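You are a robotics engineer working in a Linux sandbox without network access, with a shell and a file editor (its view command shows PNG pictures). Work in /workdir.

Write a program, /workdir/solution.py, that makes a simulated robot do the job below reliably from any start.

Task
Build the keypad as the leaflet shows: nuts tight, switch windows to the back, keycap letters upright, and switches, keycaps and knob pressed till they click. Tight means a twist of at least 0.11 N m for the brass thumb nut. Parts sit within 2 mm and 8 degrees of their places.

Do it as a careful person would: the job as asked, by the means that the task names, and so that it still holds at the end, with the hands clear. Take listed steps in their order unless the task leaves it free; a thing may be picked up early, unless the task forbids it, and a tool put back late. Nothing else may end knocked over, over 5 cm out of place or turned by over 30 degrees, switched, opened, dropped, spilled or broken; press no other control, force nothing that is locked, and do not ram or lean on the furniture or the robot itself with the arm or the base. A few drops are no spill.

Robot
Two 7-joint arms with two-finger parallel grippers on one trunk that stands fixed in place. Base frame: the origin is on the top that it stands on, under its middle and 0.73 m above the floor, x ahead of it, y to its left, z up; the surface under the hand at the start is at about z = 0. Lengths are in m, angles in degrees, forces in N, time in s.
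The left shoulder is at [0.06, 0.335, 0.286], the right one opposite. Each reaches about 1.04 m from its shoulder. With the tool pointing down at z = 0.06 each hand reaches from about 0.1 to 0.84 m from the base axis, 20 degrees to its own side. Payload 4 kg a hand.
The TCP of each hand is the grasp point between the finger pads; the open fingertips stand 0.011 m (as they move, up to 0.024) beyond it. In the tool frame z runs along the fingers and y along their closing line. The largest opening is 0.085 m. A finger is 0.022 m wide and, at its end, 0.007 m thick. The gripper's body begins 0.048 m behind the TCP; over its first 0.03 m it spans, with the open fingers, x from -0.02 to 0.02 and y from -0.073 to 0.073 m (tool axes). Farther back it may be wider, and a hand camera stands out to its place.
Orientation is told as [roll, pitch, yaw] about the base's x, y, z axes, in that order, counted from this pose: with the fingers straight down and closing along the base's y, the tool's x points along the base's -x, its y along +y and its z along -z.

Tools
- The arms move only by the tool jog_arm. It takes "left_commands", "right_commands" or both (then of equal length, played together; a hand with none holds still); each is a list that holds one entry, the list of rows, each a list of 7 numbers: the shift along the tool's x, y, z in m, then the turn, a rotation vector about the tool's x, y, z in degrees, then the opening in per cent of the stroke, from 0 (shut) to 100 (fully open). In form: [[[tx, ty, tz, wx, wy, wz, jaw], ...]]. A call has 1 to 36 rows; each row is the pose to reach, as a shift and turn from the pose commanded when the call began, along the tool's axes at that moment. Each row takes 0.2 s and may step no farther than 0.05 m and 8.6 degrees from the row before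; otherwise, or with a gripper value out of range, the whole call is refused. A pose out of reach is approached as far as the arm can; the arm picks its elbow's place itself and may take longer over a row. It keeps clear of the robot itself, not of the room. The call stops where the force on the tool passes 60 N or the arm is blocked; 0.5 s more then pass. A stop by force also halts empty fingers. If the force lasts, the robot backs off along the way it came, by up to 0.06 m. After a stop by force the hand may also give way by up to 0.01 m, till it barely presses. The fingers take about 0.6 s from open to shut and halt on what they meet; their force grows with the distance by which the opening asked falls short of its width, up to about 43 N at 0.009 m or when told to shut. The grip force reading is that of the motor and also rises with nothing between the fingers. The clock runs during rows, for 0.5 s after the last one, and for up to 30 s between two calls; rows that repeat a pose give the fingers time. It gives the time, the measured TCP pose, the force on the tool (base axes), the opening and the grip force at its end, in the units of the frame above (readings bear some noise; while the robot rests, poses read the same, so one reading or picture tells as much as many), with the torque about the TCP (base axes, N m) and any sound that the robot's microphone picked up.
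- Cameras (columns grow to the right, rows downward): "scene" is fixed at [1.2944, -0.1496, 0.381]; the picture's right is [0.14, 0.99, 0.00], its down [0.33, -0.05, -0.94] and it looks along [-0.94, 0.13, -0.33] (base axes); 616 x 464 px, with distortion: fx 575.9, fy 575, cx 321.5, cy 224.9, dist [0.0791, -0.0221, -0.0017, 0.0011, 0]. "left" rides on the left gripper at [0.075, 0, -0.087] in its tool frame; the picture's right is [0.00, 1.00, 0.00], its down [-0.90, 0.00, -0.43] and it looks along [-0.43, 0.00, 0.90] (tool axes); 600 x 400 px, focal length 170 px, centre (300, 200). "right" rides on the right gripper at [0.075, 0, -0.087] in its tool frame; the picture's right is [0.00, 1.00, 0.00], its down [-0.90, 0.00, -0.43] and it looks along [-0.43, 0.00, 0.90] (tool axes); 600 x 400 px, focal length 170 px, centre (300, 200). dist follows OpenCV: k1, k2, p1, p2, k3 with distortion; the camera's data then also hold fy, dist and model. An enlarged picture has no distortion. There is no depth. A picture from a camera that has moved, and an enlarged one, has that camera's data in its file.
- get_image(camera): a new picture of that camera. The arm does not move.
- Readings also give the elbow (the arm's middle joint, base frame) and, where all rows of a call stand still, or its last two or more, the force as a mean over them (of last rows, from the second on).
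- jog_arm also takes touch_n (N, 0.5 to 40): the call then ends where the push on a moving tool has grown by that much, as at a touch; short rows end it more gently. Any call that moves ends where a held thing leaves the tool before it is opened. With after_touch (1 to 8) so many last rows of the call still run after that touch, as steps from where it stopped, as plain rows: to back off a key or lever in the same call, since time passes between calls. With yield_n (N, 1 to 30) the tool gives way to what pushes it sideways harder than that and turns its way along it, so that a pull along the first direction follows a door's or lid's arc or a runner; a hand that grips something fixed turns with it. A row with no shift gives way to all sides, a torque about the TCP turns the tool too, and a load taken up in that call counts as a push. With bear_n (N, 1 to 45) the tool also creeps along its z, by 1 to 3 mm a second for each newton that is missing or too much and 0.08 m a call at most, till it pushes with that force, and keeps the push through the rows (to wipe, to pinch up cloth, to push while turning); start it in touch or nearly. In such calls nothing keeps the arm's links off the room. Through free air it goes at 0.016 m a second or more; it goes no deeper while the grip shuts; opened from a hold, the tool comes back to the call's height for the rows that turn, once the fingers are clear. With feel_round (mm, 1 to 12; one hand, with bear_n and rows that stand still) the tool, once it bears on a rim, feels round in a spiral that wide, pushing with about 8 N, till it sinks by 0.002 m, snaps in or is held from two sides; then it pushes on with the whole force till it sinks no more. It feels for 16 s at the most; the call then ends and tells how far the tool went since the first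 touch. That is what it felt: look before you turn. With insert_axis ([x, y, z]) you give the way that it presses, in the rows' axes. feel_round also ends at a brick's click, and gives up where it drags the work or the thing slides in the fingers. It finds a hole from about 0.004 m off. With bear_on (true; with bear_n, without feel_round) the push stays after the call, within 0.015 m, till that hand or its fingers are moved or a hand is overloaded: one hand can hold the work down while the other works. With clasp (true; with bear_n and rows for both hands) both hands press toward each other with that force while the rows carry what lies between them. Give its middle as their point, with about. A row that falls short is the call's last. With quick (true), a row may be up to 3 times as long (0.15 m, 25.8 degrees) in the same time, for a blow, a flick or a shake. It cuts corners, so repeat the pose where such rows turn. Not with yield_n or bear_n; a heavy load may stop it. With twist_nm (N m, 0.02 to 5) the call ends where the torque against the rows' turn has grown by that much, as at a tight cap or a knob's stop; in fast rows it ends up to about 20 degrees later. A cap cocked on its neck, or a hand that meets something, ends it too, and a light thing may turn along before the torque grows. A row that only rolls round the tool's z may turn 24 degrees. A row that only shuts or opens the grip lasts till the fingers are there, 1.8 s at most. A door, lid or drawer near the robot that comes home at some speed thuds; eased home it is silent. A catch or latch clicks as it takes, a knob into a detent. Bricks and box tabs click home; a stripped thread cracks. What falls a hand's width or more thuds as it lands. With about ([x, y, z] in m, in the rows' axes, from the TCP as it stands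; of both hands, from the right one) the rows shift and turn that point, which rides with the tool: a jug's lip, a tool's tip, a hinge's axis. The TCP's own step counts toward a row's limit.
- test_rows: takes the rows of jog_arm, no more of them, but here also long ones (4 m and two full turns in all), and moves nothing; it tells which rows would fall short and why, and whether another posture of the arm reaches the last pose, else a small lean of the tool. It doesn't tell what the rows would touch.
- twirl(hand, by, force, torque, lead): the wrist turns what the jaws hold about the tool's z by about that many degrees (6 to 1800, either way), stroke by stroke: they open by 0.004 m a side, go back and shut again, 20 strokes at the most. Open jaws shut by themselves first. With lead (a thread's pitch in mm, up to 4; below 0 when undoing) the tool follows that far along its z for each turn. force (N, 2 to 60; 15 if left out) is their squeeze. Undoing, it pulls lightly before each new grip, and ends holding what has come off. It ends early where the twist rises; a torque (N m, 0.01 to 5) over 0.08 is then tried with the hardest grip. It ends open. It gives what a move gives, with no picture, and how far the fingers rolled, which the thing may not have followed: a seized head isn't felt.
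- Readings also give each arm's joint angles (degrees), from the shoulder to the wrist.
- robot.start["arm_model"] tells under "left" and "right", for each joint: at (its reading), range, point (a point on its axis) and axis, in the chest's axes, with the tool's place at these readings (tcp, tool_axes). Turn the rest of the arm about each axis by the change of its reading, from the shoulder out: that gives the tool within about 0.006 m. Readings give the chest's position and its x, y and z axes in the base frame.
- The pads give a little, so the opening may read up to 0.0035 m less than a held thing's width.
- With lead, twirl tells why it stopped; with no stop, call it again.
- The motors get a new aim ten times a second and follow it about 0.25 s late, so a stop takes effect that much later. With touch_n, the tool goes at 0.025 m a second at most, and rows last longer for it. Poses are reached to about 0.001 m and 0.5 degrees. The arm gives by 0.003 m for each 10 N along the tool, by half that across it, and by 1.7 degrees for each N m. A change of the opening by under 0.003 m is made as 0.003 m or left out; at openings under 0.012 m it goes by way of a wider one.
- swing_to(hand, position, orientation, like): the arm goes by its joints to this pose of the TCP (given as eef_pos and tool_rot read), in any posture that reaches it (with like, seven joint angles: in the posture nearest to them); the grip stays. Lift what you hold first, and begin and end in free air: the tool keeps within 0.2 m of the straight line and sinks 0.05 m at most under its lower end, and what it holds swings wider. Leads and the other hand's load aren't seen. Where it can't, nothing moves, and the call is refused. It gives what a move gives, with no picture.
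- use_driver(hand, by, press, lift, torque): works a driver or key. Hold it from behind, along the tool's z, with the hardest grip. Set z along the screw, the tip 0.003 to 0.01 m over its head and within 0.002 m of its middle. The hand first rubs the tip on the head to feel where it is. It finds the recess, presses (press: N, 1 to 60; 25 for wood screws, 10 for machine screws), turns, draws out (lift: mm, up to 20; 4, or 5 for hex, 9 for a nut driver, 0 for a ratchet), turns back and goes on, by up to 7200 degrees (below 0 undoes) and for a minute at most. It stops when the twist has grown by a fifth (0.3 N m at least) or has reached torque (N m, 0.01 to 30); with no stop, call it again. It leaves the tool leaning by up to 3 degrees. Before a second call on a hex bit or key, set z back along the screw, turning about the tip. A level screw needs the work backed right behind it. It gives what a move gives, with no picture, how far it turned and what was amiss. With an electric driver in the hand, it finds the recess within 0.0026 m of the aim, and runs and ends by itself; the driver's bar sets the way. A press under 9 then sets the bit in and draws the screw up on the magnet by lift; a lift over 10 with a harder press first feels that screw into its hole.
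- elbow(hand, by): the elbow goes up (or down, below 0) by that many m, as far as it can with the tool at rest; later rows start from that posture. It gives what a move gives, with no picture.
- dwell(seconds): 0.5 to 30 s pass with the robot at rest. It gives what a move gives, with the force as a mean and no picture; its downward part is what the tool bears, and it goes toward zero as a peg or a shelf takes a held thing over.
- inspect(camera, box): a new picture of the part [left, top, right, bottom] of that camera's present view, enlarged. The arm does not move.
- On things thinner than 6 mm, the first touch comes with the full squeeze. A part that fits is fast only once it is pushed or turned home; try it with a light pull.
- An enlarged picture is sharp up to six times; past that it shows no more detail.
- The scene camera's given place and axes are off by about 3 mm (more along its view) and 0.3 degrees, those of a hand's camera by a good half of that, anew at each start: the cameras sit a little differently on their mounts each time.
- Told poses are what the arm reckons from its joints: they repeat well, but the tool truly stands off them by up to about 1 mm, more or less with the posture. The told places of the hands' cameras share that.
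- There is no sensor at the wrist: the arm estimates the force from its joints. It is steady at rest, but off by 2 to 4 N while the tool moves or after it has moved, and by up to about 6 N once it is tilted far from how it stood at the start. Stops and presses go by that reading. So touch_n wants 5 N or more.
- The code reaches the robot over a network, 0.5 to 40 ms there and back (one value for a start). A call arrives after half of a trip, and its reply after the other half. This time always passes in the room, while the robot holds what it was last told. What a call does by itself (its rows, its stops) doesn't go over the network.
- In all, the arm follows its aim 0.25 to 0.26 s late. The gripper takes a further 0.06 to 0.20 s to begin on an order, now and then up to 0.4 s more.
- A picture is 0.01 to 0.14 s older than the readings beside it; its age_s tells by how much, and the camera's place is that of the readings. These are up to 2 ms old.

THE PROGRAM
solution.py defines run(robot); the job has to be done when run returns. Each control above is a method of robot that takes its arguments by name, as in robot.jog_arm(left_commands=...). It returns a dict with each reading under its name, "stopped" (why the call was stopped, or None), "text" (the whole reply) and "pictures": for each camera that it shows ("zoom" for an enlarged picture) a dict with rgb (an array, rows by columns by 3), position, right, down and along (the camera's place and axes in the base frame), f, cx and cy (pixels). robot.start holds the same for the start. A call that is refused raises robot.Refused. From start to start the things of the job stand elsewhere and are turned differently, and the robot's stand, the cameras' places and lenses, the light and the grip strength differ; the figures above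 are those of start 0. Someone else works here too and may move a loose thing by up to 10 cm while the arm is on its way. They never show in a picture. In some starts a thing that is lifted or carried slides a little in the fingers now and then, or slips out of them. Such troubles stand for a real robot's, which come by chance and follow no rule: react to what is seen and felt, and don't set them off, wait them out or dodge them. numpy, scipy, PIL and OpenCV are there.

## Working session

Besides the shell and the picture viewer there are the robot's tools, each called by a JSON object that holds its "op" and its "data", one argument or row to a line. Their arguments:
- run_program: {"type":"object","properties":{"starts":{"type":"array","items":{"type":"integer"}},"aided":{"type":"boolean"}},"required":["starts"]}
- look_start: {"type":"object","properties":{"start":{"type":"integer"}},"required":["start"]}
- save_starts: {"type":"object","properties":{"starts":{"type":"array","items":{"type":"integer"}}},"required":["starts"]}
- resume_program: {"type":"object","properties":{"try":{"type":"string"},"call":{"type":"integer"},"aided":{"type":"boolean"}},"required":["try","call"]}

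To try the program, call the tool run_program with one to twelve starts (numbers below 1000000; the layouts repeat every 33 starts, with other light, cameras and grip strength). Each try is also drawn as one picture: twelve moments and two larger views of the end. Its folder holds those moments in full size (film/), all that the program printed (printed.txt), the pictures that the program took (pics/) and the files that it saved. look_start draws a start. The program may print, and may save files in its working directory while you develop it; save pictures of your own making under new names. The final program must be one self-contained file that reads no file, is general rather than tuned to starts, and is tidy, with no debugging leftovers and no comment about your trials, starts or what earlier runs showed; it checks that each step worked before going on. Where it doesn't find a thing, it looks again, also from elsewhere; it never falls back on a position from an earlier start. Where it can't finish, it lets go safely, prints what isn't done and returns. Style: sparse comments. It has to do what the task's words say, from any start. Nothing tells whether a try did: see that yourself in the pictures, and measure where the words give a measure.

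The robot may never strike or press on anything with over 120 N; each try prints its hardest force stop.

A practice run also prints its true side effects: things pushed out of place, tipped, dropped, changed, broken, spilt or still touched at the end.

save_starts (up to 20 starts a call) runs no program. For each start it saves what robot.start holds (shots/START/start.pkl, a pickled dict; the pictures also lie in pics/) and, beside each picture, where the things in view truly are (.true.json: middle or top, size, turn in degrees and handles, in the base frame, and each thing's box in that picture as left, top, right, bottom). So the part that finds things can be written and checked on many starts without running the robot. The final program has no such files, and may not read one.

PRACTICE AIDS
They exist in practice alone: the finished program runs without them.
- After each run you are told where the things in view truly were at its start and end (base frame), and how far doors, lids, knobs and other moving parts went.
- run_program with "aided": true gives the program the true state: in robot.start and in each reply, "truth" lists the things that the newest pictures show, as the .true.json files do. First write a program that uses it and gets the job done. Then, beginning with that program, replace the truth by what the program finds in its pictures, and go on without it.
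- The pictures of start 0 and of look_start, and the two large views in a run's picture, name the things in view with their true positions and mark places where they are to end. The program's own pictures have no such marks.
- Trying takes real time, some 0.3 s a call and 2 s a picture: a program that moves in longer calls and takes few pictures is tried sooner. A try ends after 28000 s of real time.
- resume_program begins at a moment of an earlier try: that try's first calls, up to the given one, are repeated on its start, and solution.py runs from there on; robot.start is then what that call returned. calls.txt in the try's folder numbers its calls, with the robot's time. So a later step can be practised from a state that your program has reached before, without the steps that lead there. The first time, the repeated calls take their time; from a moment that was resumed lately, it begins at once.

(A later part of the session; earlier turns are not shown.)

```bash
cd /workdir/dev; cat src/00_head.py src/05_boxes.py src/10_shape.py src/15_parts.py
```

```text
"""Builds the keypad: board, plate, two thumb nuts, five switches, five keycaps, knob.

Poses are 4x4 matrices in metres. A part's frame has its origin in the middle of its
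underside, x to the keypad's right, y to its back and z up.
"""
import itertools
from collections import namedtuple
from contextlib import suppress
from functools import cache
from operator import itemgetter

import cv2
import numpy as np
from scipy.sparse.csgraph import dijkstra
from scipy.spatial import ConvexHull
from scipy.spatial.transform import Rotation

cv2.setNumThreads(1)

MM = 1e-3
HANDS = ("left", "right")
X, Y, Z = np.eye(3)
DOWN = np.diag([-1.0, 1.0, -1.0, 1.0])
first = itemgetter(0)


class Trouble(Exception):
    """A step did not go as planned."""


# ---------------------------------------------------------------- poses

def pose(p=(0, 0, 0), R=None):
    T = np.eye(4)
    T[:3, 3] = p
    if R is not None:
        T[:3, :3] = R
    return T


def shift(x=0.0, y=0.0, z=0.0):
    return pose((x, y, z))


def rot(vector):
    return cv2.Rodrigues(np.asarray(vector, float))[0]


def turn(axis, degrees):
    return pose(R=rot(np.asarray(axis) * np.radians(degrees)))


def rotvec(R):
    return Rotation.from_matrix(R[:3, :3]).as_rotvec()


def inv(T):
    return pose(-T[:3, :3].T @ T[:3, 3], T[:3, :3].T)


def apply(T, points):
    return np.asarray(points) @ T[:3, :3].T + T[:3, 3]


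def norm(v):
    return np.sqrt(np.sum(np.square(v), axis=-1))


def unit(v):
    return v / np.maximum(norm(v), 1e-12)[..., None]


def ramp(value, low, high):
    return np.clip((value - low) / (high - low), 0, 1)


def wrap(degrees, period=360):
    return (degrees + period / 2) % period - period / 2


def angle(a, b):
    return np.degrees(np.arccos(np.clip(np.dot(a, b), -1, 1)))


def apart(A, B):
    return norm(A[:3, 3] - B[:3, 3]), np.degrees(norm(rotvec(inv(A) @ B)))


def heading(T):
    return np.degrees(np.arctan2(T[1, 0], T[0, 0]))


def flat(x, y, z, yaw):
    return shift(x, y, z) @ turn(Z, yaw)


def swing(a, b):
    """Rotation vector of the shortest turn from direction a to direction b."""
    axis = np.cross(a, b)
    if norm(axis) < 1e-9:
        axis = np.cross(a, Y if abs(a[1]) < 0.9 else X)
    return unit(axis) * np.radians(angle(a, b))


def nudged(T, step, pivot):
    """T shifted by step[:3] and turned by step[3:] about its own point pivot."""
    R = rot(step[3:]) @ T[:3, :3]
    return pose(apply(T, pivot) + step[:3] - R @ pivot, R)
# ---------------------------------------------------------------- clearance

def bulk(x, y, z, radius=0.0):
    """A rounded box from its ranges in mm: a pose whose last row holds half sizes and radius."""
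    ranges = np.array([r if np.ndim(r) else (-r, r) for r in (x, y, z)]) * MM
    box = pose(ranges.mean(1))
    box[3] = [*np.ptp(ranges, axis=1) / 2, radius * MM]
    return box


def rod(a, b, radius):
    box = pose((a + b) / 2, rot(swing(Z, unit(b - a))))
    box[3] = [0, 0, norm(b - a) / 2, radius * MM]
    return box


def placed(T, boxes, margin=0.0):
    boxes = np.reshape(boxes, (-1, 4, 4))
    moved = np.broadcast_to(boxes, T.shape[:-2] + boxes.shape).copy()
    moved[..., :3, :] = T[..., None, :3, :3] @ boxes[:, :3]
    moved[..., :3, 3] += T[..., None, :3, 3]
    moved[..., 3, 3] += margin
    return moved


def joined(*sets):
    return np.concatenate([np.reshape(boxes, (-1, 4, 4)) for boxes in sets])


def hull(box):
    ways = np.array(list(itertools.product((-1, 0, 1), repeat=3)))
    return apply(box, (ways[ways.all(1), None] * box[3, :3] + unit(ways) * box[3, 3]).reshape(-1, 3))


def covered(points, boxes, margin=0.0):
    """Which points lie over or under one of the boxes."""
    return np.any([np.all(np.abs(apply(inv(box), points))[..., :2] < box[3, :2] + margin, -1) for box in boxes], 0)


def lowest(boxes):
    return (boxes[..., 2, 3] - np.sum(np.abs(boxes[..., 2, :3]) * boxes[..., 3, :3], -1) - boxes[..., 3, 3]).min(-1)


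def gaps(boxes, others, enough):
    """For each of the other boxes, its least gap to the first ones, told up to enough."""
    boxes, others = joined(boxes), joined(others)
    local = np.einsum("jki,njk->nji", others[:, :3, :3], boxes[:, None, :3, 3] - others[:, :3, 3])
    outside = local - np.clip(local, -others[:, 3, :3], others[:, 3, :3])
    i, j = np.nonzero(norm(outside) - (norm(boxes[:, 3, :3]) + boxes[:, 3, 3])[:, None] - others[:, 3, 3] < enough)
    A, B = boxes[i], others[j]
    a, b = A[:, :3, :3].transpose(0, 2, 1), B[:, :3, :3].transpose(0, 2, 1)
    axes = np.concatenate([a, b, np.cross(a[:, :, None], b[:, None]).reshape(-1, 9, 3), outside[i, j, None] @ b], 1)
    axes = unit(axes + 1e-9)
    along = np.abs(axes @ (A - B)[:, :3, 3:]) - sum(np.abs(axes @ C[:, :3, :3]) @ C[:, 3, :3, None] for C in (A, B))
    least = np.full(len(others), enough)
    np.minimum.at(least, j, along.max((1, 2)) - A[:, 3, 3] - B[:, 3, 3])
    return least


def clearance(boxes, others, enough=0.01):
    return gaps(boxes, others, enough).min()
# ---------------------------------------------------------------- shapes

# Where two paints meet, the earlier one is the cue for the edge.
PAINTS = ["metal", "red", "yellow", "green", "blue", "purple", "brass", "dark", "light", "shade"]
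FACE = np.dstack(np.meshgrid(*[np.linspace(-10, 10, 301) * MM] * 2, 0))


def oblong(width, depth, z, x=0.0, y=0.0, corner=0.0):
    a, b = width / 2, depth / 2
    half = [(a, -b), (a, b)]
    if corner:
        half = [(a - corner, -b), (a, corner - b), (a, b - corner), (a - corner, b)]
    return np.array([(x + s * u, y + s * v, z) for s in (1, -1) for u, v in half]) * MM


def circle(diameter, z, x=0.0, y=0.0, sides=20):
    a = np.arange(sides) * 2 * np.pi / sides
    radius = diameter / 2 / np.cos(np.pi / sides) ** 0.5
    return np.column_stack([x + radius * np.cos(a), y + radius * np.sin(a), np.full(sides, z)]) * MM


class Shape:
    """A rigid thing as convex solids, with samples along the edges of their faces."""

    def __init__(self, step):
        self.step = step * MM
        self.samples, self.solids, self.planes, self.plane_paints, self.marks = [], [], [], [], []

    def edge(self, a, b, facing, paint, beyond=None, hole=False):
        along = unit(b - a)
        count = max(1, round(norm(b - a) / self.step))
        for u in (np.arange(count) + 0.5) / count:
            self.samples.append((a + u * (b - a), along, facing, np.cross(along, facing),
                                 facing if beyond is None else beyond, beyond is not None, hole, PAINTS.index(paint)))

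    def loft(self, paint, *rings, top=None):
        n, points = len(rings[0]), np.vstack(rings)
        faces = [[k + i, k + (i + 1) % n, k + n + (i + 1) % n, k + n + i]
                 for k in range(0, len(points) - n, n) for i in range(n)]
        faces += [list(range(n))[::-1], list(range(len(points) - n, len(points)))]
        paints = [paint] * (len(faces) - 1) + [top or paint]
        normals = [unit(np.cross(points[f[1]] - points[f[0]], points[f[2]] - points[f[1]])) for f in faces]
        owner = {(a, b): k for k, f in enumerate(faces) for a, b in zip(f, f[1:] + f[:1])}
        for (a, b), k in owner.items():
            other = owner[b, a]
            self.edge(points[a], points[b], normals[k], paints[k], normals[other] if paints[other] == paints[k] else None)
        self.solids.append((points, paint))
        self.planes.append(np.array([[*normal, normal @ points[f[0]]] for normal, f in zip(normals, faces)]))
        self.plane_paints.append(np.array([PAINTS.index(p) for p in paints]))

    def box(self, paint, width, depth, low, high, x=0.0, y=0.0, top=None):
        self.loft(paint, oblong(width, depth, low, x, y), oblong(width, depth, high, x, y), top=top)

    def opening(self, paint, ring, facing=Z):
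        ring = ring[::-1] if facing[2] > 0 else ring
        for a, b in zip(ring, np.roll(ring, -1, 0)):
            self.edge(a, b, facing, paint, hole=True)

    def mark(self, paint, z, width, strokes):
        """Strokes (in tenths of a mm) on the top face or, at z = 0, on the underside."""
        ink = np.zeros(FACE.shape[:2], np.uint8)
        lines = [np.int32(np.reshape(stroke, (-1, 2)) * 24 + 2400) for stroke in strokes]
        ink = cv2.GaussianBlur(np.float32(cv2.polylines(ink, lines, False, 1, round(width * 1.5), shift=4)), (0, 0), 3)
        self.marks.append((z * MM, ink, PAINTS.index(paint)))
        facing, inward = Z if z else -Z, np.dstack([*np.gradient(ink)[::-1], 0 * ink])
        for contour in cv2.findContours(np.uint8(ink > 0.5), cv2.RETR_LIST, cv2.CHAIN_APPROX_NONE)[0]:
            for u, v in contour[::15, 0]:
                point, along = FACE[v, u] + z * MM * Z, unit(np.cross(inward[v, u], facing)) * 0.1 * MM
                self.edge(point - along, point + along, facing, paint, hole=True)

    def creased(self):
        """The same shape for close-ups, in which every sharp edge shows whatever its paint."""
        shape = Shape(0)
        shape.solids, shape.planes = self.solids, self.planes
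        shape.plane_paints = [np.full_like(paints, PAINTS.index("shade")) for paints in self.plane_paints]
        shape.samples = [(at, along, facing, outward, beyond, seam and facing @ beyond > 0.6, hole, PAINTS.index("metal"))
                         for at, along, facing, outward, beyond, seam, hole, _ in self.samples]
        return shape.done()

    def join(self, other, offset):
        self.samples += [(at + offset, *rest) for at, *rest in other.samples]
        self.solids += [(points + offset, paint) for points, paint in other.solids]
        self.planes += [planes + np.outer(planes[:, :3] @ offset, (0, 0, 0, 1)) for planes in other.planes]
        self.plane_paints += other.plane_paints

    def above(self, z):
        """Leaves out the lower edges, which shadows blur."""
        self.samples = [sample for sample in self.samples if sample[0][2] > z * MM]

    def done(self):
        (self.at, self.along, self.facing, self.outward, self.beyond,
         self.seam, self.hole, self.paint) = (np.array(column) for column in zip(*self.samples))
        corners = np.vstack([points for points, _ in self.solids])
        self.corners = corners[ConvexHull(corners).vertices]
        self.middle = (corners.min(0) + corners.max(0)) / 2
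        self.half = np.ptp(corners, axis=0) / 2
        return self

    def cast(self, eye, aims):
        """Distance to, and paint of, the first face on each ray; inf and -1 for a miss."""
        rays = unit(aims - eye)
        distance, paint = np.full(len(rays), np.inf), np.full(len(rays), -1)
        for planes, paints in zip(self.planes, self.plane_paints):
            rate = rays @ planes[:, :3].T
            rate[rate == 0] = 1e-12
            t = (planes[:, 3] - planes[:, :3] @ eye) / rate
            entries = np.where(rate < 0, t, -np.inf)
            entry = entries.max(1)
            hit = (entry < np.where(rate > 0, t, np.inf).min(1)) & (entry < distance) & (entry > 0)
            distance[hit], paint[hit] = entry[hit], paints[entries.argmax(1)[hit]]
        hits = eye + rays * np.minimum(distance, 9)[:, None]
        for z, ink, mark in self.marks:
            u, v = np.int32(np.clip(hits[:, :2] / MM * 15 + 150.5, 0, 300)).T
            paint[(np.abs(hits[:, 2] - z) < 1e-6) & (ink[v, u] > 0.5)] = mark
        return distance, paint


def fingertip(opening):
    """How far the fingertips stand beyond the TCP."""
    return np.sqrt(0.05715 ** 2 - (opening / 2 - 0.0055) ** 2) - 0.0326


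def hand_outline(opening):
    """Convex pieces that cover the gripper in its own camera's picture (tool frame)."""
    tip, inner = fingertip(opening), opening / 2 - 0.9 * MM
    sections = [[(0.0115, inner, inner + 0.008, tip + 0.4 * MM), (0.0115, inner, inner + 0.016, tip - 0.006),
                 (0.0115, inner, inner + 0.016, tip - 0.039)],
                [(0.02, inner, inner + 0.03, tip - 0.038), (0.02, 0.003, 0.07, -0.066)]]
    pieces = [np.array([(sx * x, side * y, z) for x, *ys, z in section for y in ys for sx in (1, -1)])
              for section in sections for side in (1, -1)]
    return pieces + [np.vstack([oblong(44, 60, -48), oblong(74, 80, -80)])]
# ---------------------------------------------------------------- the kit (mm)

KEYS = {"green": (-17.05, -9.525), "yellow": (2, -9.525), "blue": (21.05, -9.525), "red": (2, 9.525),
        "purple": (53, -9.525)}
LETTERS = {"green": (13.3, [(-27, -31, -5, 33, 4, 33, 26, -31), (-16, -10, 20, -11)]),
           "yellow": (12.3, [(19, 23, 10, 30, -12, 31, -24, 20, -19, 7, 17, -4, 22, -18, 12, -30, -13, -30, -25, -21)]),
           "blue": (14, [(-26, 31, -26, -31, 7, -31, 23, -14, 24, 13, 6, 30, -28, 30)]),
           "red": (13.3, [(-41, 30, -22, -33, 0, 31, 23, -33, 42, 31)]),
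           "purple": (8, [(-59, 14, -52, 14, -51, -10, -59, -17, -69, -12), (-38, 14, -38, -12, -27, -17, -15, -11, -15, 14),
                          (-2, -15, 1, 15, 13, -15, 27, 15, 28, -15), (41, -15, 41, 13, 60, 14, 64, 0, 44, -5)])}
STUDS = [(-78, 8), (78, 8)]
ENCODER = (-46, 0)
BASE_TOP = 14
PITCH = 0.8 * MM
SQUARE = (0, 90, 180, 270)
OFFSETS = (0, -2.5, 2.5, -6, 6, -9, 9)


def base_shape():
    shape = Shape(3.1)
    shape.box("dark", 179.4, 55.6, 0, BASE_TOP)
    shape.above(BASE_TOP - 1)
    shape.step = 1.3 * MM
    for stud in STUDS:
        shape.loft("metal", *[circle(d, z, *stud, 12) for d, z in ((5, BASE_TOP), (5, 29.3), (2.6, 31))])
    return shape.done()


def board_shape():
    shape = Shape(3.1)
    shape.box("green", 176, 52, 0, 1.6)
    for hole in STUDS + list(KEYS.values()):
        shape.opening("metal", circle(5.1, 1.6, *hole, 12))
    shape.box("metal", 11.8, 11.8, 1.6, 7.6, *ENCODER)
    shape.loft("metal", *[circle(d, z, *ENCODER, 12) for d, z in ((6, 7.6), (6, 19), (4, 20))])
    return shape.done()


def plate_shape():
    shape = Shape(3.1)
    shape.box("shade", 176, 52, 0, 5, top="light")
    for hole in [ENCODER, *KEYS.values()]:
        shape.opening("light", oblong(14.1, 14.1, 5, *hole))
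    for hole in STUDS:
        shape.opening("light", circle(5, 5, *hole, 12))
    return shape.done()


def block_shape():
    shape = Shape(3.1)
    shape.box("dark", 236, 95, 0, 14)
    shape.above(13)
    return shape.done()


def nut_shape():
    shape = Shape(1.3)
    shape.loft("metal", circle(15.85, 0), circle(15.85, 12), top="brass")
    shape.opening("metal", circle(5.4, 12))
    shape.opening("metal", circle(7.4, 0), -Z)
    return shape.done()


def switch_shape(colour):
    shape = Shape(1.3)
    shape.loft(colour, circle(1, 0, sides=6), circle(3.8, 1.6, sides=6), circle(3.8, 3, sides=6))
    shape.loft(colour, oblong(11.5, 11.5, 3), oblong(13.9, 13.9, 4.6), oblong(13.9, 13.9, 7.8))
    shape.box(colour, 15.6, 15.6, 7.8, 8.6)
    shape.loft(colour, oblong(14.3, 14.3, 8.6), oblong(12.7, 12.7, 14))
    for pin in ((-3.81, 2.54), (2.54, 5.08)):
        shape.box("light", 1, 1, 0, 3, *pin)
    shape.box("light", 8.1, 3.75, 11.5, 14.3, 0, 5)
    shape.box("dark", 4.04, 1.26, 14, 18.1)
    shape.box("dark", 1.26, 4.04, 14, 18.1)
    return shape.done()


def cap_shape(colour):
    shape, wider = Shape(1.3), 4.76 * (colour == "purple")
    shape.loft(colour, *[oblong(d + wider, d, z, corner=0.45) for d, z in ((17.45, 0), (17.45, 4.2), (14.2, 9.9), (13, 10.5))])
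    shape.mark("dark" if colour == "yellow" else "light", 10.5, *LETTERS[colour])
    shape.mark("dark", 0, 20, [(-11, -11, 11, -11, 11, 11, -11, 11, -11, -11, 11, 11)])
    return shape.done()


def knob_shape():
    shape = Shape(1.3)
    shape.loft("metal", *[circle(d, z, sides=24) for d, z in ((20.9, 0), (20.5, 15.2), (19.7, 16))])
    shape.mark("dark", 0, 62, [(0, 0, 0, 0)])
    return shape.done()


def pads_shape(opening):
    """The finger pads in the tool frame, with only those edges that stand free in the hand's picture."""
    shape, tip, inner = Shape(0.5), fingertip(opening) / MM + 0.15, opening / 2 / MM + 0.1
    side = [(10.85, tip - 37.3)] + [(6.55 + 4.3 * np.cos(a), tip - 4.3 + 4.3 * np.sin(a))
                                    for a in np.linspace(0, np.pi / 2, 5)]
    profile = side + [(-x, z) for x, z in side[::-1]]
    for faces in ((inner + 6.7, inner), (-inner, -inner - 6.7)):
        shape.loft("dark", *[np.array([(x, y, z) for x, z in profile]) * MM for y in faces])
    shape.samples = [s for s in shape.samples if s[0][2] / MM > tip - (35 if s[0][0] < 0 else 10)]
    return shape.done()


def pinches(width, yaws, centre, face, pitches, depths, offsets=(0,), extra=0.0):
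    """Grips on two opposite faces of the given half sizes: tool pose, width and cost of each."""
    points = np.array([(u, 0, v) for u in np.linspace(-1, 1, 9) * face[0] for v in np.linspace(-1, 1, 7) * face[1]]) * MM
    tip, grips = fingertip(width * MM), []
    for pitch, depth, offset in itertools.product(pitches, depths, offsets):
        tool = turn(Y, pitch) @ DOWN @ shift(offset * MM, 0, depth * MM - tip)
        x, _, z = apply(inv(tool), points).T
        held = np.mean((np.abs(x) < 0.0105) & (z < tip))
        cost = extra + 3 * (1 - held) + abs(offset) / 8 + abs(wrap(pitch, 90)) / 30
        if held > 0.2:
            grips += [(pose(np.array(centre) * MM) @ turn(Z, yaw) @ tool, width * MM, cost) for yaw in yaws]
    return grips


class Part:
    """seat is its place on the base, at is where it was last seen, known is whether that was from close by.

    tilts are the ways it can lie, from upright to the worst; twins are the turns that leave it the same;
    proud is how far it stands over its seat before it is pressed or screwed down.
    """

    def __init__(self, name, paint, shape, seat, grips, proud=0, tilts=(0,), twins=(np.eye(4),)):
        self.name, self.kind, self.paint, self.shape = name, name.split()[-1], paint, shape
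        self.seat, self.proud, self.small = pose(np.array(seat) * MM), proud * MM, bool(shape.half[0] < 0.02)
        self.grips, self.widths, self.costs = (np.array(column) for column in zip(*grips))
        self.tilts, self.twins, self.sides = tilts, np.array(twins), (0,) if len(twins) > 1 else SQUARE
        self.rests = [self.lying(tilt, side) for tilt in tilts for side in (self.sides if tilt % 180 else (0,))]
        self.ways_down = np.array([self.lying(tilt, side) for tilt in {*tilts, *(15, 30) * self.small}
                                   for side in (SQUARE if tilt % 180 else (0,))])
        self.bulk = np.array([bulk(*np.c_[points.min(0), points.max(0)] / MM) for points, _ in shape.solids])
        self.straight = self.grips[:, 2, 2] < -0.999
        self.detail = shape if name in ("board", "plate") else shape.creased()
        self.at, self.missed_at, self.known, self.mounted, self.done = None, None, False, False, False
        self.hue, self.not_at, self.laid_to, self.tries = "yellow" if paint == "brass" else paint, [], np.zeros(2), 0

    def lying(self, tilt, side=0):
        """Its pose when it lies with that tilt over the origin."""
        return self.grounded(turn(X, tilt) @ turn(Z, side))

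    def grounded(self, T):
        return pose((*-apply(T, self.shape.middle)[:2], -self.foot(T))) @ T

    def foot(self, T):
        return apply(T, self.shape.corners)[:, 2].min()

    @property
    def middle(self):
        return apply(self.at, self.shape.middle)

    @property
    def found_anew(self):
        return self.missed_at is not None and norm((self.middle - self.missed_at)[:2]) < 2 * MM

    def missing(self, T):
        """Notes that it is not at the pose where it should be."""
        self.at, self.missed_at = None, np.minimum(apply(T, self.shape.middle), (9, 9, 0.03))
        self.known = self.mounted = self.done = False
        self.laid_to = np.zeros(2)
        return Trouble(f"the {self.name} is not where it should be")


def kit():
    """The base, then the parts in the leaflet's order."""
    slants, any_pitch = range(-60, 61, 10), range(-180, 180, 10)
    round_twins = [turn(Z, a) for a in range(0, 360, 15)]
    plate_top = BASE_TOP + 1.6 + 5

    def by_sides(width, height, half, depths):
        return [grip for x in range(-75, 76, 15)
                for grip in pinches(width, (0, 180), (x, 0, height), (8, half), slants, depths, (0, -7, 7), abs(x) / 25)]

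    def cap_grips(wider):
        return [grip for yaws, more in (((0, 180), 0), ((90, 270), wider))
                for grip in pinches(17.45 + more, yaws, (0, 0, 2.6), (7, 1.6), any_pitch, (0.5, 1.6, 3.5, 6), OFFSETS)]

    # At yaw 0 the hand hides the board's long end from its camera.
    board_grips = [grip for yaw in SQUARE for grip in
                   pinches(11.8, (yaw,), (*ENCODER, 5), (5.5, 2.5), slants, (0, 1, 2.4), OFFSETS, 4 * (yaw == 0))]
    nut_grips = pinches(16.2, (0,), (0, 0, 7), (2, 5), any_pitch, (1.5, 3, 5.5), OFFSETS)
    switch_grips = (pinches(15.6, SQUARE, (0, 0, 11), (6, 1.5), (0,), (2.2,), OFFSETS)
                    + pinches(15.6, SQUARE, (0, 0, 8.4), (7, 0.3), any_pitch, (2, 4, 6), OFFSETS))
    return [
        Part("base", "dark", base_shape(), (0, 0, 0), by_sides(56, 8, 5, (2, 5.5))),
        Part("board", "green", board_shape(), (0, 0, BASE_TOP), board_grips),
        Part("plate", "light", plate_shape(), (0, 0, BASE_TOP + 1.6), by_sides(52, 3, 2, (2.3, 4))),
        *[Part(f"{side} nut", "brass", nut_shape(), (*stud, plate_top), nut_grips, 4.4, (0, 90, 180), round_twins)
          for side, stud in zip(HANDS, STUDS)],
        *[Part(f"{colour} switch", colour, switch_shape(colour), (*key, plate_top - 7.8), switch_grips, 1.2, (0, 30, 104, 142))
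          for colour, key in KEYS.items()],
        *[Part(f"{colour} keycap", colour, cap_shape(colour), (*key, plate_top + 6.1),
               cap_grips(4.76 * (colour == "purple")), 1.7, (0, 105, 180)) for colour, key in KEYS.items()],
        Part("knob", "metal", knob_shape(), (*ENCODER, plate_top + 2.1),
             pinches(20.8, (0,), (0, 0, 9), (2, 6), any_pitch, (2, 4, 7), OFFSETS), 1.7, (0, 90, 180), round_twins)]
```

```bash
cd /workdir/dev; cat src/45_survey.py src/50_handle.py
```

```text
# ---------------------------------------------------------------- finding things

STATIONS = [((34, 0, 0, 95, 0, 85, 146), (45, 45)), ((22.5, 18, 0, 75, 0, 87, 67.5), (90,))]
LEVEL = (5, 5, 0.1, 0.03, 0.03, 5)


class Finder(Bench):
    def survey(self):
        """Looks the table over from high up."""
        arms, views = sorted(self.arms, key=lambda arm: arm.side * arm.tool[1, 3]), []
        fresh = "leaflet" not in self.fixtures
        for arm in arms if fresh else ():
            arm.move(shift(z=0.36 - arm.aim[2, 3]) @ arm.aim, 0.03)
        for joints, rolls in STATIONS:
            for arm in arms:
                self.travel(arm, arm.frames(np.array(joints))[7], np.array(joints))
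                arm.grip(STROKE)
            for arm, roll in itertools.product(arms, (0, *rolls)):
                if roll:
                    arm.roll(-arm.side * roll)
                if not arm.mounts:
                    arm.balance((0.25, 0, 0))
                if fresh:
                    arm.calibrate()
                views += [arm.picture(2, (column, 105)) for column in (150, 450)]
        if fresh:
            self.find_room(views)
        self.read_chart(views, self.area)

    def find_room(self, views):
        leaflet, score = Chart(views, 0.006, self.area).leaflet(self.fixtures["robot"])
        if score < 1.4 - 0.2 * self.base.tries:
            raise Trouble("the leaflet is not to be seen")
        wall = turn(Z, 90 * round(heading(leaflet) / 90))
        wall = wall @ shift(y=max(wall[:3, 1] @ leaflet[:3, 3] + WALL, self.arms[0].shoulder[1] + 0.09))
        self.fixtures.update(leaflet=placed(leaflet, LEAFLET, 3 * MM), wall=placed(wall, bulk(3000, (0, 500), (0, 2000))))
        before = np.sort(apply(wall, [(-9, -9, 0), (9, 0, 0)])[:, :2], 0)
        self.area = Chart(views, 0, np.clip(self.area, *before)).table(self.tall())

    def tall(self):
        return joined(placed(np.eye(4), self.fixtures["robot"], -2 * MM), self.fixtures["leaflet"])

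    def read_chart(self, views, area):
        """Places the large things that are not yet known, and lists the small ones in the area."""
        chart, tall = Chart(views, 0.013, area), self.tall()
        grey = chart.layer(lambda view: view.grey, tall)
        shade = grey / (cv2.medianBlur(np.uint8(np.nan_to_num(np.clip(grey, 0, 255), nan=128)), 121) + 1.0)
        dark = ramp(shade, 1, 0.35) * (chart.layer(lambda view: view.saturation) < 0.3)
        if "block" not in self.fixtures:
            found = [(score * agreement, placed(T, BLOCK)) for guess, score in chart.oblongs(dark, block_shape(), 0.3)
                     for T, agreement in [fit(block_shape(), guess, views, LEVEL, 8 * MM)]]
            self.fixtures["block"] = max(found, key=first)[1] if found else joined([])
            bars = [(1 / 3, *(np.c_[box[:2, 3] - box[3, :2], box[:2, 3] + box[3, :2]] / MM)) for box in REST]
            rest, score = chart.match(chart.layer(lambda view: view.likeness("wood"), tall), bars)
            self.fixtures["rest"] = placed(rest, REST if score > 0.35 else [])
        dark[covered(chart.points, self.fixtures["block"], 4 * MM)] = 0
        layers = dark, chart.layer(lambda view: view.likeness("green"), tall), ramp(shade, 1.05, 1.25)
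        for part, layer, least in zip(self.parts, layers, (0.22, 0.4, 0.4)):
            if part.at is None:
                found = [(score * agreement / 2 ** sum(norm(T[:2, 3] - point[:2]) < 0.04 for point in part.not_at), T)
                         for guess, score in chart.oblongs(layer, part.shape, least)
                         for agreement, T in [self.catch(part, self.put_down(part, guess), views)]]
                part.at, part.known = max(found, key=first)[1] if found else None, False
        low = Chart(views, 0.008, area)
        for paint in (*KEYS, "metal"):
            alike = {"red": ["dark"], "yellow": ["dark", "brass"], "metal": PAINTS}.get(paint, []) + [paint]
            hidden = [placed(part.at, part.bulk) for part in self.parts if part.at is not None and part.paint in alike]
            hidden = joined(tall, placed(np.eye(4), joined(self.fixtures["rest"] if "dark" in alike else [], *hidden), 3 * MM))
            self.note((chart if paint == "metal" else low).spots(paint, hidden))

    def note(self, spots):
        for new in spots:
            same = [spot for spot in self.spots if spot.paint == new.paint and norm((spot.point - new.point)[:2]) < 0.008]
            self.spots = [spot for spot in self.spots if spot not in same] + [max([new] + same, key=lambda spot: spot.strength)]

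    def slabs(self, part):
        """The things that the part may be lying on."""
        large = [p for p in self.parts[:3] if p.at is not None and p is not part and (part.small or p.mounted)]
        return joined(self.fixtures["block"], self.fixtures["rest"], *[placed(p.at, p.bulk[0]) for p in large])

    def levels(self, part, T, reach):
        middle = apply(T, part.shape.middle)
        levels = [0] + [box[2, 3] + box[3, 2] for box in self.slabs(part) if covered(middle, [box], reach)]
        if self.base.at is not None and norm((apply(self.base.at, part.seat[:3, 3]) - middle)[:2]) < 6 * MM:
            levels += [part.seat[2, 3] + part.proud] * self.parts[2].mounted
        return levels

    def put_down(self, part, T):
        return shift(z=max(self.levels(part, T, 0.045 * (part.kind == "plate"))) - part.foot(T)) @ T

    def refine(self, part, T, views):
        """Fits a loose part freely, then as lying squarely if that suits the pictures about as well."""
        screens = [(p.shape, p.at) for p in self.parts if p is not part and p.at is not None and (p.known or p.mounted)
                   and norm(p.middle - T[:3, 3]) < p.shape.half[0] + part.shape.half[0] + 0.012]
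        if part is self.base:
            return fit(part.detail, T, views, LEVEL, screens=screens)
        free, agreement = fit(part.shape, T, views, (6, 6, 8, 15, 15, 10), screens=screens)
        sunk = part.foot(free) < -MM
        for seed, most in ((free, 12 + 10 * sunk if part.small else 2.5), (T, 0.5 * part.known)):
            tip = min((swing(seed[:3, :3] @ rest[2, :3], Z) for rest in part.rests), key=norm)
            square = nudged(seed, np.r_[0, 0, 0, tip], part.shape.middle)
            drop = min((level - part.foot(square) for level in self.levels(part, seed, part.shape.half[0])), key=abs)
            if np.degrees(norm(tip)) < most and -6 * MM < drop < 16 * MM:
                sight = unit((views[-1].place - seed)[:3, 3])
                square, as_square = fit(part.shape, pose(drop * sight / sight[2]) @ square, views, LEVEL,
                                        MM if seed is free else 3 * MM, screens=screens)
                if as_square > agreement - (0.3 if sunk or part.small and seed is free and norm(tip) < 0.07 else 0.15):
                    return square, as_square
        return free, agreement

    def catch(self, part, T, views):
        """Fits a large part from a rough guess."""
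        spread = LEVEL if part is self.base else (9, 9, 9, 15, 6, 6)
        return self.refine(part, fit(part.shape, T, views, spread, 14 * MM, T[:3, :3])[0], views)[::-1]

    def locate(self, part, views):
        """Where a large part lies and which way round, or None if the pictures leave that in doubt."""
        found, steps = [], np.linspace(-15, 15, 21) * MM
        moves = np.array([flat(x, y, 0, yaw) for x in steps for y in steps for yaw in range(-6, 7)])
        for guess in (part.at, part.at @ turn(Z, 180)):
            fits = [max((self.catch(part, guess @ shift(x), views) for x in (0, -0.01, 0.01)), key=first)]
            poses = fits[0][1] @ moves
            fits += [self.refine(part, T, views)[::-1] for T in poses[np.argsort(contrast(part.shape, poses, views))[-12:]]]
            found.append(max(((agreement * contrast(part.shape, T[None], views)[0], agreement, T) for agreement, T in fits),
                             key=first))
        (second, *_), (best, agreement, T) = sorted(found, key=first)
        return T if agreement > 0.55 and best > 1.2 * second else None

    def identify(self, candidates, point, view):
        """Which of the small parts lies near the point, and how; None if none does."""
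        def rated(part, T):
            T, agreement = self.refine(part, T, [view])
            area, share = patches[part].rate(part.shape, T)
            return area * agreement * (1 + 0.1 * T[:2, 2] @ part.laid_to), min(agreement, share), part, T

        patches, found = {part: Patch(view, point, part.paint) for part in candidates}, []
        for upright in (True, False):
            for part in candidates:
                level = max(self.levels(part, pose(point), 0))
                leaning = [part.lying(tilt, side) for tilt in (40, 70) for side in part.sides]
                guesses = [flat(*point[:2], level, yaw) @ rest for rest in (part.rests[:1] if upright else leaning + part.rests[1:])
                           for yaw in range(0, 1 if len(part.twins) > 1 and abs(rest[2, 2]) > 0.99 else 360, 18)]
                found += [rated(part, T) for T in patches[part].likeliest(part.shape, guesses, 2 if upright else 8)]
            *_, part, T = max(found, key=first)
            turned = [read_letter(part, T, view)] if part.kind == "keycap" else [T @ turn(Z, side) for side in part.sides]
            if len(part.twins) > 1:
                turned.insert(0, nudged(T, np.r_[0, 0, 0, np.pi * T[:3, 0]], part.shape.middle))
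            _, quality, part, T = max((rated(part, T) for T in turned), key=first)
            if quality > (0.7 if upright else 0.56):
                return part, T
        return None

    def views(self, arm, part, T):
        if part.small:
            return [arm.look(apply(T, part.shape.middle))]
        return [arm.look(apply(T, part.shape.middle + x * X), 3.5) for x in (-0.07, 0, 0.07)]

    def find(self, part):
        """Looks for a loose part until it has been seen from close by."""
        if part.known or self.search(part):
            return
        (x0, y0), (x1, y1) = self.area
        last = [] if part.missed_at is None else [part.missed_at]
        grid = [np.array([x, y, 0]) for y in np.linspace(y0 + 0.15, y1 - 0.15, 4) for x in np.arange(0.18, x1 - 0.1, 0.3)]
        for place in last + [None] + last + grid:
            with suppress(Trouble):
                self.survey() if place is None else self.rummage(part, place)
            if self.search(part):
                return
        part.tries += 4
        raise Trouble(f"the {part.name} is not to be found")

    def rummage(self, part, place):
        """Looks round a place. Where the part went missing, its paint counts even if it may be another thing's."""
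        views = [self.vantage(place, 0.3).look(place, 1.8)]
        area = np.clip([place[:2] - 0.17, place[:2] + 0.17], *self.area)
        self.read_chart(views, area)
        if part.small and place is part.missed_at:
            keypad, seat = placed(self.base.at, self.base.bulk[0]), apply(self.base.at @ part.seat, part.shape.middle)
            points = [spot.point for level in (0.008, 0.03) for spot in Chart(views, level, area).spots(part.hue, self.tall())
                      if covered(spot.point, keypad) == (level > 0.01)]
            points += [seat] if norm(seat - place) < 0.04 else []
            self.note(Spot(point, part.hue, 0.3 - norm(point - place)) for point in points)

    def search(self, part):
        if part.small:
            for spot in sorted(self.spots, key=lambda spot: -spot.strength):
                if spot.paint == part.hue and spot in self.spots and not part.known:
                    self.study(spot)
        elif part.at is not None:
            T = None
            with suppress(Trouble):
                T = self.locate(part, self.views(self.vantage(part.middle, 0.24), part, part.at)[::2])
            if T is None:
                part.not_at.append(part.middle)
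                part.missed_at = part.middle
            else:
                part.not_at.clear()
            part.at, part.known = T, T is not None
        return part.known

    def study(self, spot):
        """Finds out from close by what a spot is."""
        paints = [spot.paint] + ["brass"] * (spot.paint == "yellow")
        loose = sorted((part for part in self.parts[3:] if part.paint in paints and not part.mounted), key=lambda p: p.known)
        try:
            view = self.vantage(spot.point, 0.19).look(spot.point)
        finally:
            self.spots.remove(spot)
        found = loose and self.identify(list({part.kind: part for part in loose[::-1]}.values()), spot.point, view)
        if found and not self.inside_keypad(*found):
            part, part.at = found
            part.known = True
            self.spots = [spot for spot in self.spots if norm((spot.point - part.middle)[:2]) > 0.012]

    def inside_keypad(self, part, T):
        mounted = [placed(p.at, p.bulk) for p in self.parts if p.mounted and (p.small or p is self.base)]
        return clearance(placed(pose(apply(T, part.shape.middle)), bulk(0, 0, 0)), joined(mounted[0][0], *mounted[1:])) < MM

    def forget(self, part):
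        """Has a loose part looked at anew before it is handled."""
        part.missed_at, part.laid_to, part.known = part.middle, part.at[:2, 2], False
        if part.small:
            self.spots.append(Spot(part.middle, part.hue, 9))
            part.at = None

    def compare(self, arm, part):
        """The part's pose in a fresh look at where it should be, and how well the pictures bear that out."""
        views = self.views(arm, part, part.at)
        for box in self.slabs(part) if part.small else ():
            ends = apply(inv(box), [part.middle, views[0].place[:3, 3]])
            if not np.any((ends.min(0) > box[3, :3]) | (ends.max(0) < -box[3, :3])):
                views[0].cover(hull(box))
        T, quality = self.refine(part, part.at, views)
        if part.small:
            quality = min(quality, Patch(views[0], part.middle, part.paint).rate(part.shape, T)[1])
        return T, quality

    def review(self, arm, part):
        """Checks that a loose part still lies where it was seen. If it was found there anew, a poor view doesn't count."""
        T, quality = self.compare(arm, part)
        if quality > 0.55:
            part.at = T
        elif not part.found_anew:
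            raise part.missing(part.at)
# ---------------------------------------------------------------- picking and placing

PLAY = 4 * MM
Stance = namedtuple("Stance", "cost arm at grip width play joints")


class Handler(Finder):
    def crowding(self, stance, part, obstacles):
        """A cost for how near the hand comes to things; inf if it would touch any."""
        T, opening = stance.at @ stance.grip, stance.width + 2 * stance.play
        hand, around = hand_bulk(opening, max(stance.width - 2 * MM, 0)), hand_bulk(opening, stance.width + 2 * MM)
        near = gaps(placed(T, hand), obstacles, 3 * MM)
        if (near.min() < 0.1 * MM or not stance.arm.load and clearance(placed(stance.grip, around), part.bulk) < 0.5 * MM
                or clearance(placed(np.array([T @ BACK, UP @ T]), hand), obstacles) < 0.009):
            return np.inf
        elbow_room = clearance(stance.arm.bulk(stance.joints, []), obstacles, 0.04)
        return np.sum((1 - near / (3 * MM)) ** 2) + (4 - 100 * elbow_room if elbow_room > 0.01 else np.inf)

    def cheapest(self, part, arms, poses, grips, widths, costs, play, onward=lambda arm, i, k: 0):
        """The best way for a hand to hold a part in one of some poses, or None."""
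        tools, obstacles, options, best = poses[:, None] @ grips, self.obstacles(part), [], None
        costs = costs + np.where(lowest(placed(tools, hand_bulk(max(widths) + 2 * play, max(widths)))) > 0.6 * MM, 0, np.inf)
        i, k = np.nonzero(np.isfinite(costs))
        for arm in arms:
            T = tools[i, k]
            cost, joints = arm.reach(T, T @ BACK, UP @ T)
            cost += costs[i, k] + np.abs(joints - arm.joints).max(-1) / 200 + self.staleness(T, 0.01)
            options += [(cost[n], arm, n, joints[n]) for n in np.flatnonzero(np.isfinite(cost))]
        limit = np.inf
        for cost, arm, n, joints in sorted(options, key=first):
            if cost >= limit:
                break
            stance = Stance(cost, arm, poses[i[n]], grips[k[n]], widths[k[n]], play, joints)
            cost += self.crowding(stance, part, obstacles)
            cost += onward(arm, i[n], k[n]) if cost < limit else 0
            if cost < limit:
                T = tools[i[n], k[n]]
                path = np.array([arm.follow(joints, each) for each in (T, T @ BACK, UP @ T)])
                if arm.leeway(path).min() > 3 and clearance(arm.bulk(path, []), obstacles) >= 0.01:
                    limit, best = cost, stance._replace(cost=cost)
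        return best

    def seating(self, arm, part, grip, width):
        """How a hand with this grip brings the part onto its seat, or None."""
        if part is self.base or angle(grip[:3, 2], -Z) > 15:
            return None
        return self.cheapest(part, [arm], self.base.at @ part.seat @ part.twins, grip[None], [width], 0, MM)

    def releases(self, poses, grips, width):
        """For each pose with each grip, how far the part would fall when let go of, and the cost."""
        tools = poses[:, None] @ grips
        tilt, lean = np.degrees(np.arccos(np.clip(np.broadcast_arrays(poses[:, None, 2, 2], -tools[..., 2, 2]), -1, 1)))
        fall = np.maximum(0.8 * MM - lowest(placed(tools, hand_bulk(width + 2 * PLAY, width))), 0)
        level = np.abs(tools[..., 2, 1]) < 0.15
        return fall, np.where(level & (fall < 4 * MM), tilt / 5 + (lean / 45) ** 2 + fall / MM, np.inf)

    def grasps(self, part):
        """Two finders of grasps for a part at a pose: with one it goes straight to its seat, with the other aside."""
        @cache
        def seating(arm, k):
            stance = self.seating(arm, part, part.grips[k], part.widths[k])
            return stance.cost if stance else np.inf

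        def straight(T, play):
            return self.cheapest(part, self.arms, T @ part.twins, part.grips, part.widths,
                                 np.where(part.straight, part.costs, np.inf), play, lambda arm, i, k: seating(arm, k))

        def aside(T, play):
            costs = part.costs + self.releases(part.ways_down, part.grips, part.widths.max())[1].min(0)
            return self.cheapest(part, self.arms, T @ part.twins, part.grips, part.widths, costs, play)

        return straight, aside

    def plan(self, part):
        for play, grasp in itertools.product((PLAY, 1.5 * MM), self.grasps(part)):
            if stance := grasp(part.at, play):
                return stance
        return part.small and self.snatching(part)

    def snatching(self, part):
        """Any grasp that gets a small part out of a tight place, with the pads on its outermost corners."""
        options = []
        for yaw in range(0, 360, 10):
            corners = apply(turn(Z, -yaw) @ part.at, part.shape.corners) / MM
            y = corners[:, 1]
            outer = corners[(y > y.max() - 0.3) | (y < y.min() + 0.3)]
            middle, (length, width, height) = (outer.min(0) + outer.max(0)) / 2, np.ptp(outer, axis=0)
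            grips = pinches(width, (0,), middle, (length / 2 + 2, height / 2), range(-60, 61, 15), (1.5, 3, 4.5, 6), OFFSETS)
            options += [(inv(part.at) @ turn(Z, yaw) @ grip, width * MM, 3 * cost + length) for grip, _, cost in grips]
        return self.cheapest(part, self.arms, part.at[None], *map(np.array, zip(*options)), 2 * MM)

    def approach(self, arm, T, joints):
        off, turned = apart(arm.aim, T)
        if off < 0.01 and turned < 10:
            arm.move(T)
        else:
            self.travel(arm, T, joints)

    def poking(self, part, arms, points, leans, costs=0, onward=lambda arm, tool: 0):
        """How shut fingers can stand at one of some points, given in a part's frame, or None."""
        tools = np.array([turn(Z, heading(part.at) + bearing) @ turn(Y, lean) @ turn(Z, yaw) @ DOWN @ shift(z=-fingertip(0))
                          for lean in leans for bearing in range(0, 360 if lean else 1, 45) for yaw in SQUARE])
        tools[:, 2, 3] += 0.6 * MM - lowest(placed(tools, hand_bulk(2 * MM)))
        costs = np.add.outer(np.broadcast_to(costs, len(points)), 10 * (1 + tools[:, 2, 2])).ravel()
        tools = np.concatenate([pose(point) @ tools for point in apply(part.at, points)])
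        return self.cheapest(part, arms, part.at[None], inv(part.at) @ tools, np.zeros(len(tools)), costs, MM,
                             lambda arm, i, k: onward(arm, tools[k]))

    def poke(self, stance, height):
        arm, tool = stance.arm, stance.at @ stance.grip
        arm.grip(0)
        self.approach(arm, UP @ tool, stance.joints)
        arm.move(shift(z=height) @ tool, 0.005, touch_n=15)

    def shove(self, part):
        """Pushes a part that no hand can take toward open room, with shut fingers."""
        def room(way):
            return sum(weight * clearance(placed(pose(step * way) @ part.at, part.bulk), things, 0.03)
                       for step in steps for weight, things in ((3, self.fixed()), (1, obstacles)))

        def lane(arm, tool):
            tools = np.array([pose(step * side) @ tool for side in (Z, way) for step in steps])
            hand = placed(np.r_[tools, [UP @ tools[-1]]], hand_bulk(2 * MM))
            return arm.reach(tool, tools[-1], UP @ tools[-1])[0] if clearance(hand, obstacles) > MM else np.inf

        obstacles, corners = self.obstacles(part)[1:], apply(part.at, part.shape.corners)
        outline, steps = ConvexHull((corners - part.middle)[:, :2]).equations, np.linspace(0.005, 0.04, 8)
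        heights = np.arange(2 * MM, max(corners[:, 2].max() - 2 * MM, 3 * MM), 2 * MM)
        for way in sorted((turn(Z, a)[:3, 0] for a in range(0, 360, 15)), key=room, reverse=True)[:14]:
            edge = np.min(-outline[:, 2] / np.maximum(-outline[:, :2] @ way[:2], 1e-6))
            points = np.array([(*(part.middle - (edge + gap) * way)[:2], z) for gap in (0.012, 0.018) for z in heights])
            if stance := self.poking(part, self.arms, apply(inv(part.at), points), (0, 25, 50), 200 * points[:, 2], lane):
                self.tried += [stance.at @ stance.grip] * 3
                self.poke(stance, 0)
                stance.arm.move(pose(steps[-1] * way) @ stance.arm.aim, 0.004, touch_n=10)
                stance.arm.move(UP @ stance.arm.aim, 0.008)
                part.at = pose((steps[-1] - 6 * MM) * way) @ part.at
                return

    def pick(self, part):
        for spot in [spot for spot in self.spots if norm(spot.point - part.middle) < 0.04 and spot.strength > 0.4]:
            if spot in self.spots:
                self.study(spot)
        for _ in range(3):
            stance, before = self.plan(part), part.at
            if not stance:
                if part.found_anew and clearance(placed(part.at, part.bulk), self.fixed()) > -4 * MM:
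                    self.shove(part)
                self.forget(part)
                raise Trouble(f"no hand can take the {part.name}")
            arm, tool = stance.arm, stance.at @ stance.grip
            arm.grip(stance.width + 2 * stance.play)
            self.approach(arm, tool @ BACK, stance.joints)
            self.review(arm, part)
            moved = part.at @ inv(before)
            off, turned = apart(tool, moved @ tool)
            if off < 3 * MM and turned < 6:
                break
        tool = moved @ tool
        arm.move(tool, 0.005, touch_n=12)
        if MM < (inv(arm.tool) @ tool)[2, 3] < 2.5 * MM:
            arm.move(pose((tool - arm.tool)[:3, 3]) @ tool)
        if (inv(arm.tool) @ tool)[2, 3] > 1.5 * MM or apart(arm.tool, tool)[0] > 2.5 * MM:
            self.tried += [tool] * 3
            arm.move(tool @ BACK, 0.008)
            self.forget(part)
            self.rummage(part, part.missed_at)
            raise Trouble(f"the fingers met something at the {part.name}")
        self.tried.append(tool)
        arm.take(part, stance.width)
        arm.hold = pose((inv(arm.tool) @ tool)[:3, 3] * [1, 0, 1]) @ inv(stance.grip)
        part.at, part.known = None, False
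        arm.move(UP @ tool, 0.008)
        self.check_hold(arm)
        return arm

    def check_hold(self, arm, least=0.4):
        """Measures how the part sits in the fingers."""
        part, guess = arm.load, arm.tool @ arm.hold
        views, axes, pinch = self.views(arm, part, guess), arm.tool[:3, :3], apply(inv(arm.hold), 0.02 * Z)
        T, agreement = fit(part.detail, guess, views, (2, 0.3, 1, 0.5, 3, 0.5), 1.5 * MM, axes)
        if agreement < 0.75:
            loose = (8, 0.03, 8, 1, 40, 1)
            for x, z, pitch in itertools.product((0, -3, 3), (0, 4), (0, -20, 20)):
                start = nudged(guess, np.r_[axes @ (x, 0, z) * MM, np.radians(pitch) * axes[:, 1]], pinch)
                start = fit(part.shape, start, views, loose, 4 * MM, axes)[0]
                slid, better = fit(part.detail, guess, views, loose, 2 * MM, axes, start=start)
                better -= 0.1 + apart(guess, slid)[1] / 300
                if better > agreement:
                    T, agreement = slid, better
        if agreement < least:
            raise Trouble(f"the {part.name} sits badly in the fingers")
        arm.hold = inv(arm.tool) @ T

    def sites(self, part):
        """Free poses on the table that both hands reach, each with a cost."""
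        points = np.array([(x, y, 0) for x in np.arange(0.2, 0.65, 0.015) for y in np.arange(-0.3, 0.31, 0.015)])
        obstacles, (length, depth, _) = self.obstacles(part)[1:], part.shape.half
        spine = [(x * (length - depth), 0, 0.01) for x in ((0,) if part.small else np.linspace(-1, 1, 5))]
        for yaw in range(0, 180, 20):
            laid = points + apply(turn(Z, yaw), spine)[:, None]
            room = np.min([norm(np.maximum(np.abs(apply(inv(box), laid)) - box[3, :3], 0)) - box[3, 3]
                           for box in obstacles], (0, 1)) - depth
            cost = 100 * np.maximum(0.05 - room, 0) + 10 * norm(points - (0.4, 0, 0))
            cost[room < 0.008] = np.inf
            for _ in range(5):
                k = cost.argmin()
                if cost[k] < np.inf:
                    yield from ((flat(*points[k], yaw + back), cost[k]) for back in (0, 180))
                cost[norm(points - points[k]) < 0.06] = np.inf

    def put_aside(self, arm, drawback=None):
        """Lays the held part down, as nearly upright as the grip allows, and best where it can go on to its seat."""
        def onward(arm, i, k):
            if drawback:
                return 3 * drawback(poses[i])
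            return 0 if poses[i, 2, 2] < 0.8 or straight(pose(poses[i, :3, 3] * (1, 1, 0)) @ turn(Z, heading(poses[i])), PLAY) else 2.5

        part, grip, obstacles = arm.load, inv(arm.hold)[None], self.obstacles()[1:]
        ways = np.array([*part.ways_down, part.grounded(DOWN @ arm.hold)])
        falls, costs = (column[:, 0] for column in self.releases(ways, grip, arm.width))
        costs[-1] = 100 if part.small or np.isinf(costs[0]) else np.inf
        options = [(site @ shift(z=fall) @ T, cost + more + 2 * (site @ T)[0, 2]) for site, more in self.sites(part)
                   for T, fall, cost in zip(ways, falls, costs) if cost < np.inf
                   and (part.small or clearance(placed(site @ T, part.bulk), obstacles) > 0.007)]
        poses, costs = np.array([T for T, _ in options]), np.array([[cost] for _, cost in options])
        straight = self.grasps(part)[0]
        stance = options and self.cheapest(part, [arm], poses, grip, [arm.width], costs, PLAY, onward)
        if not stance:
            raise Trouble(f"there is no room for the {part.name}")
        self.approach(arm, UP @ stance.at @ stance.grip, stance.joints)
        self.check_hold(arm, 0)
        arm.move(shift(z=-0.5 * MM) @ stance.at @ inv(arm.hold), 0.004, touch_n=10)
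        self.let_go(arm, stance.at, PLAY)
        self.forget(part)

    def let_go(self, arm, T, play):
        arm.grip(arm.width + 2 * play)
        arm.load.at, arm.load = T, None
        arm.move(arm.aim @ BACK, 0.008)
```

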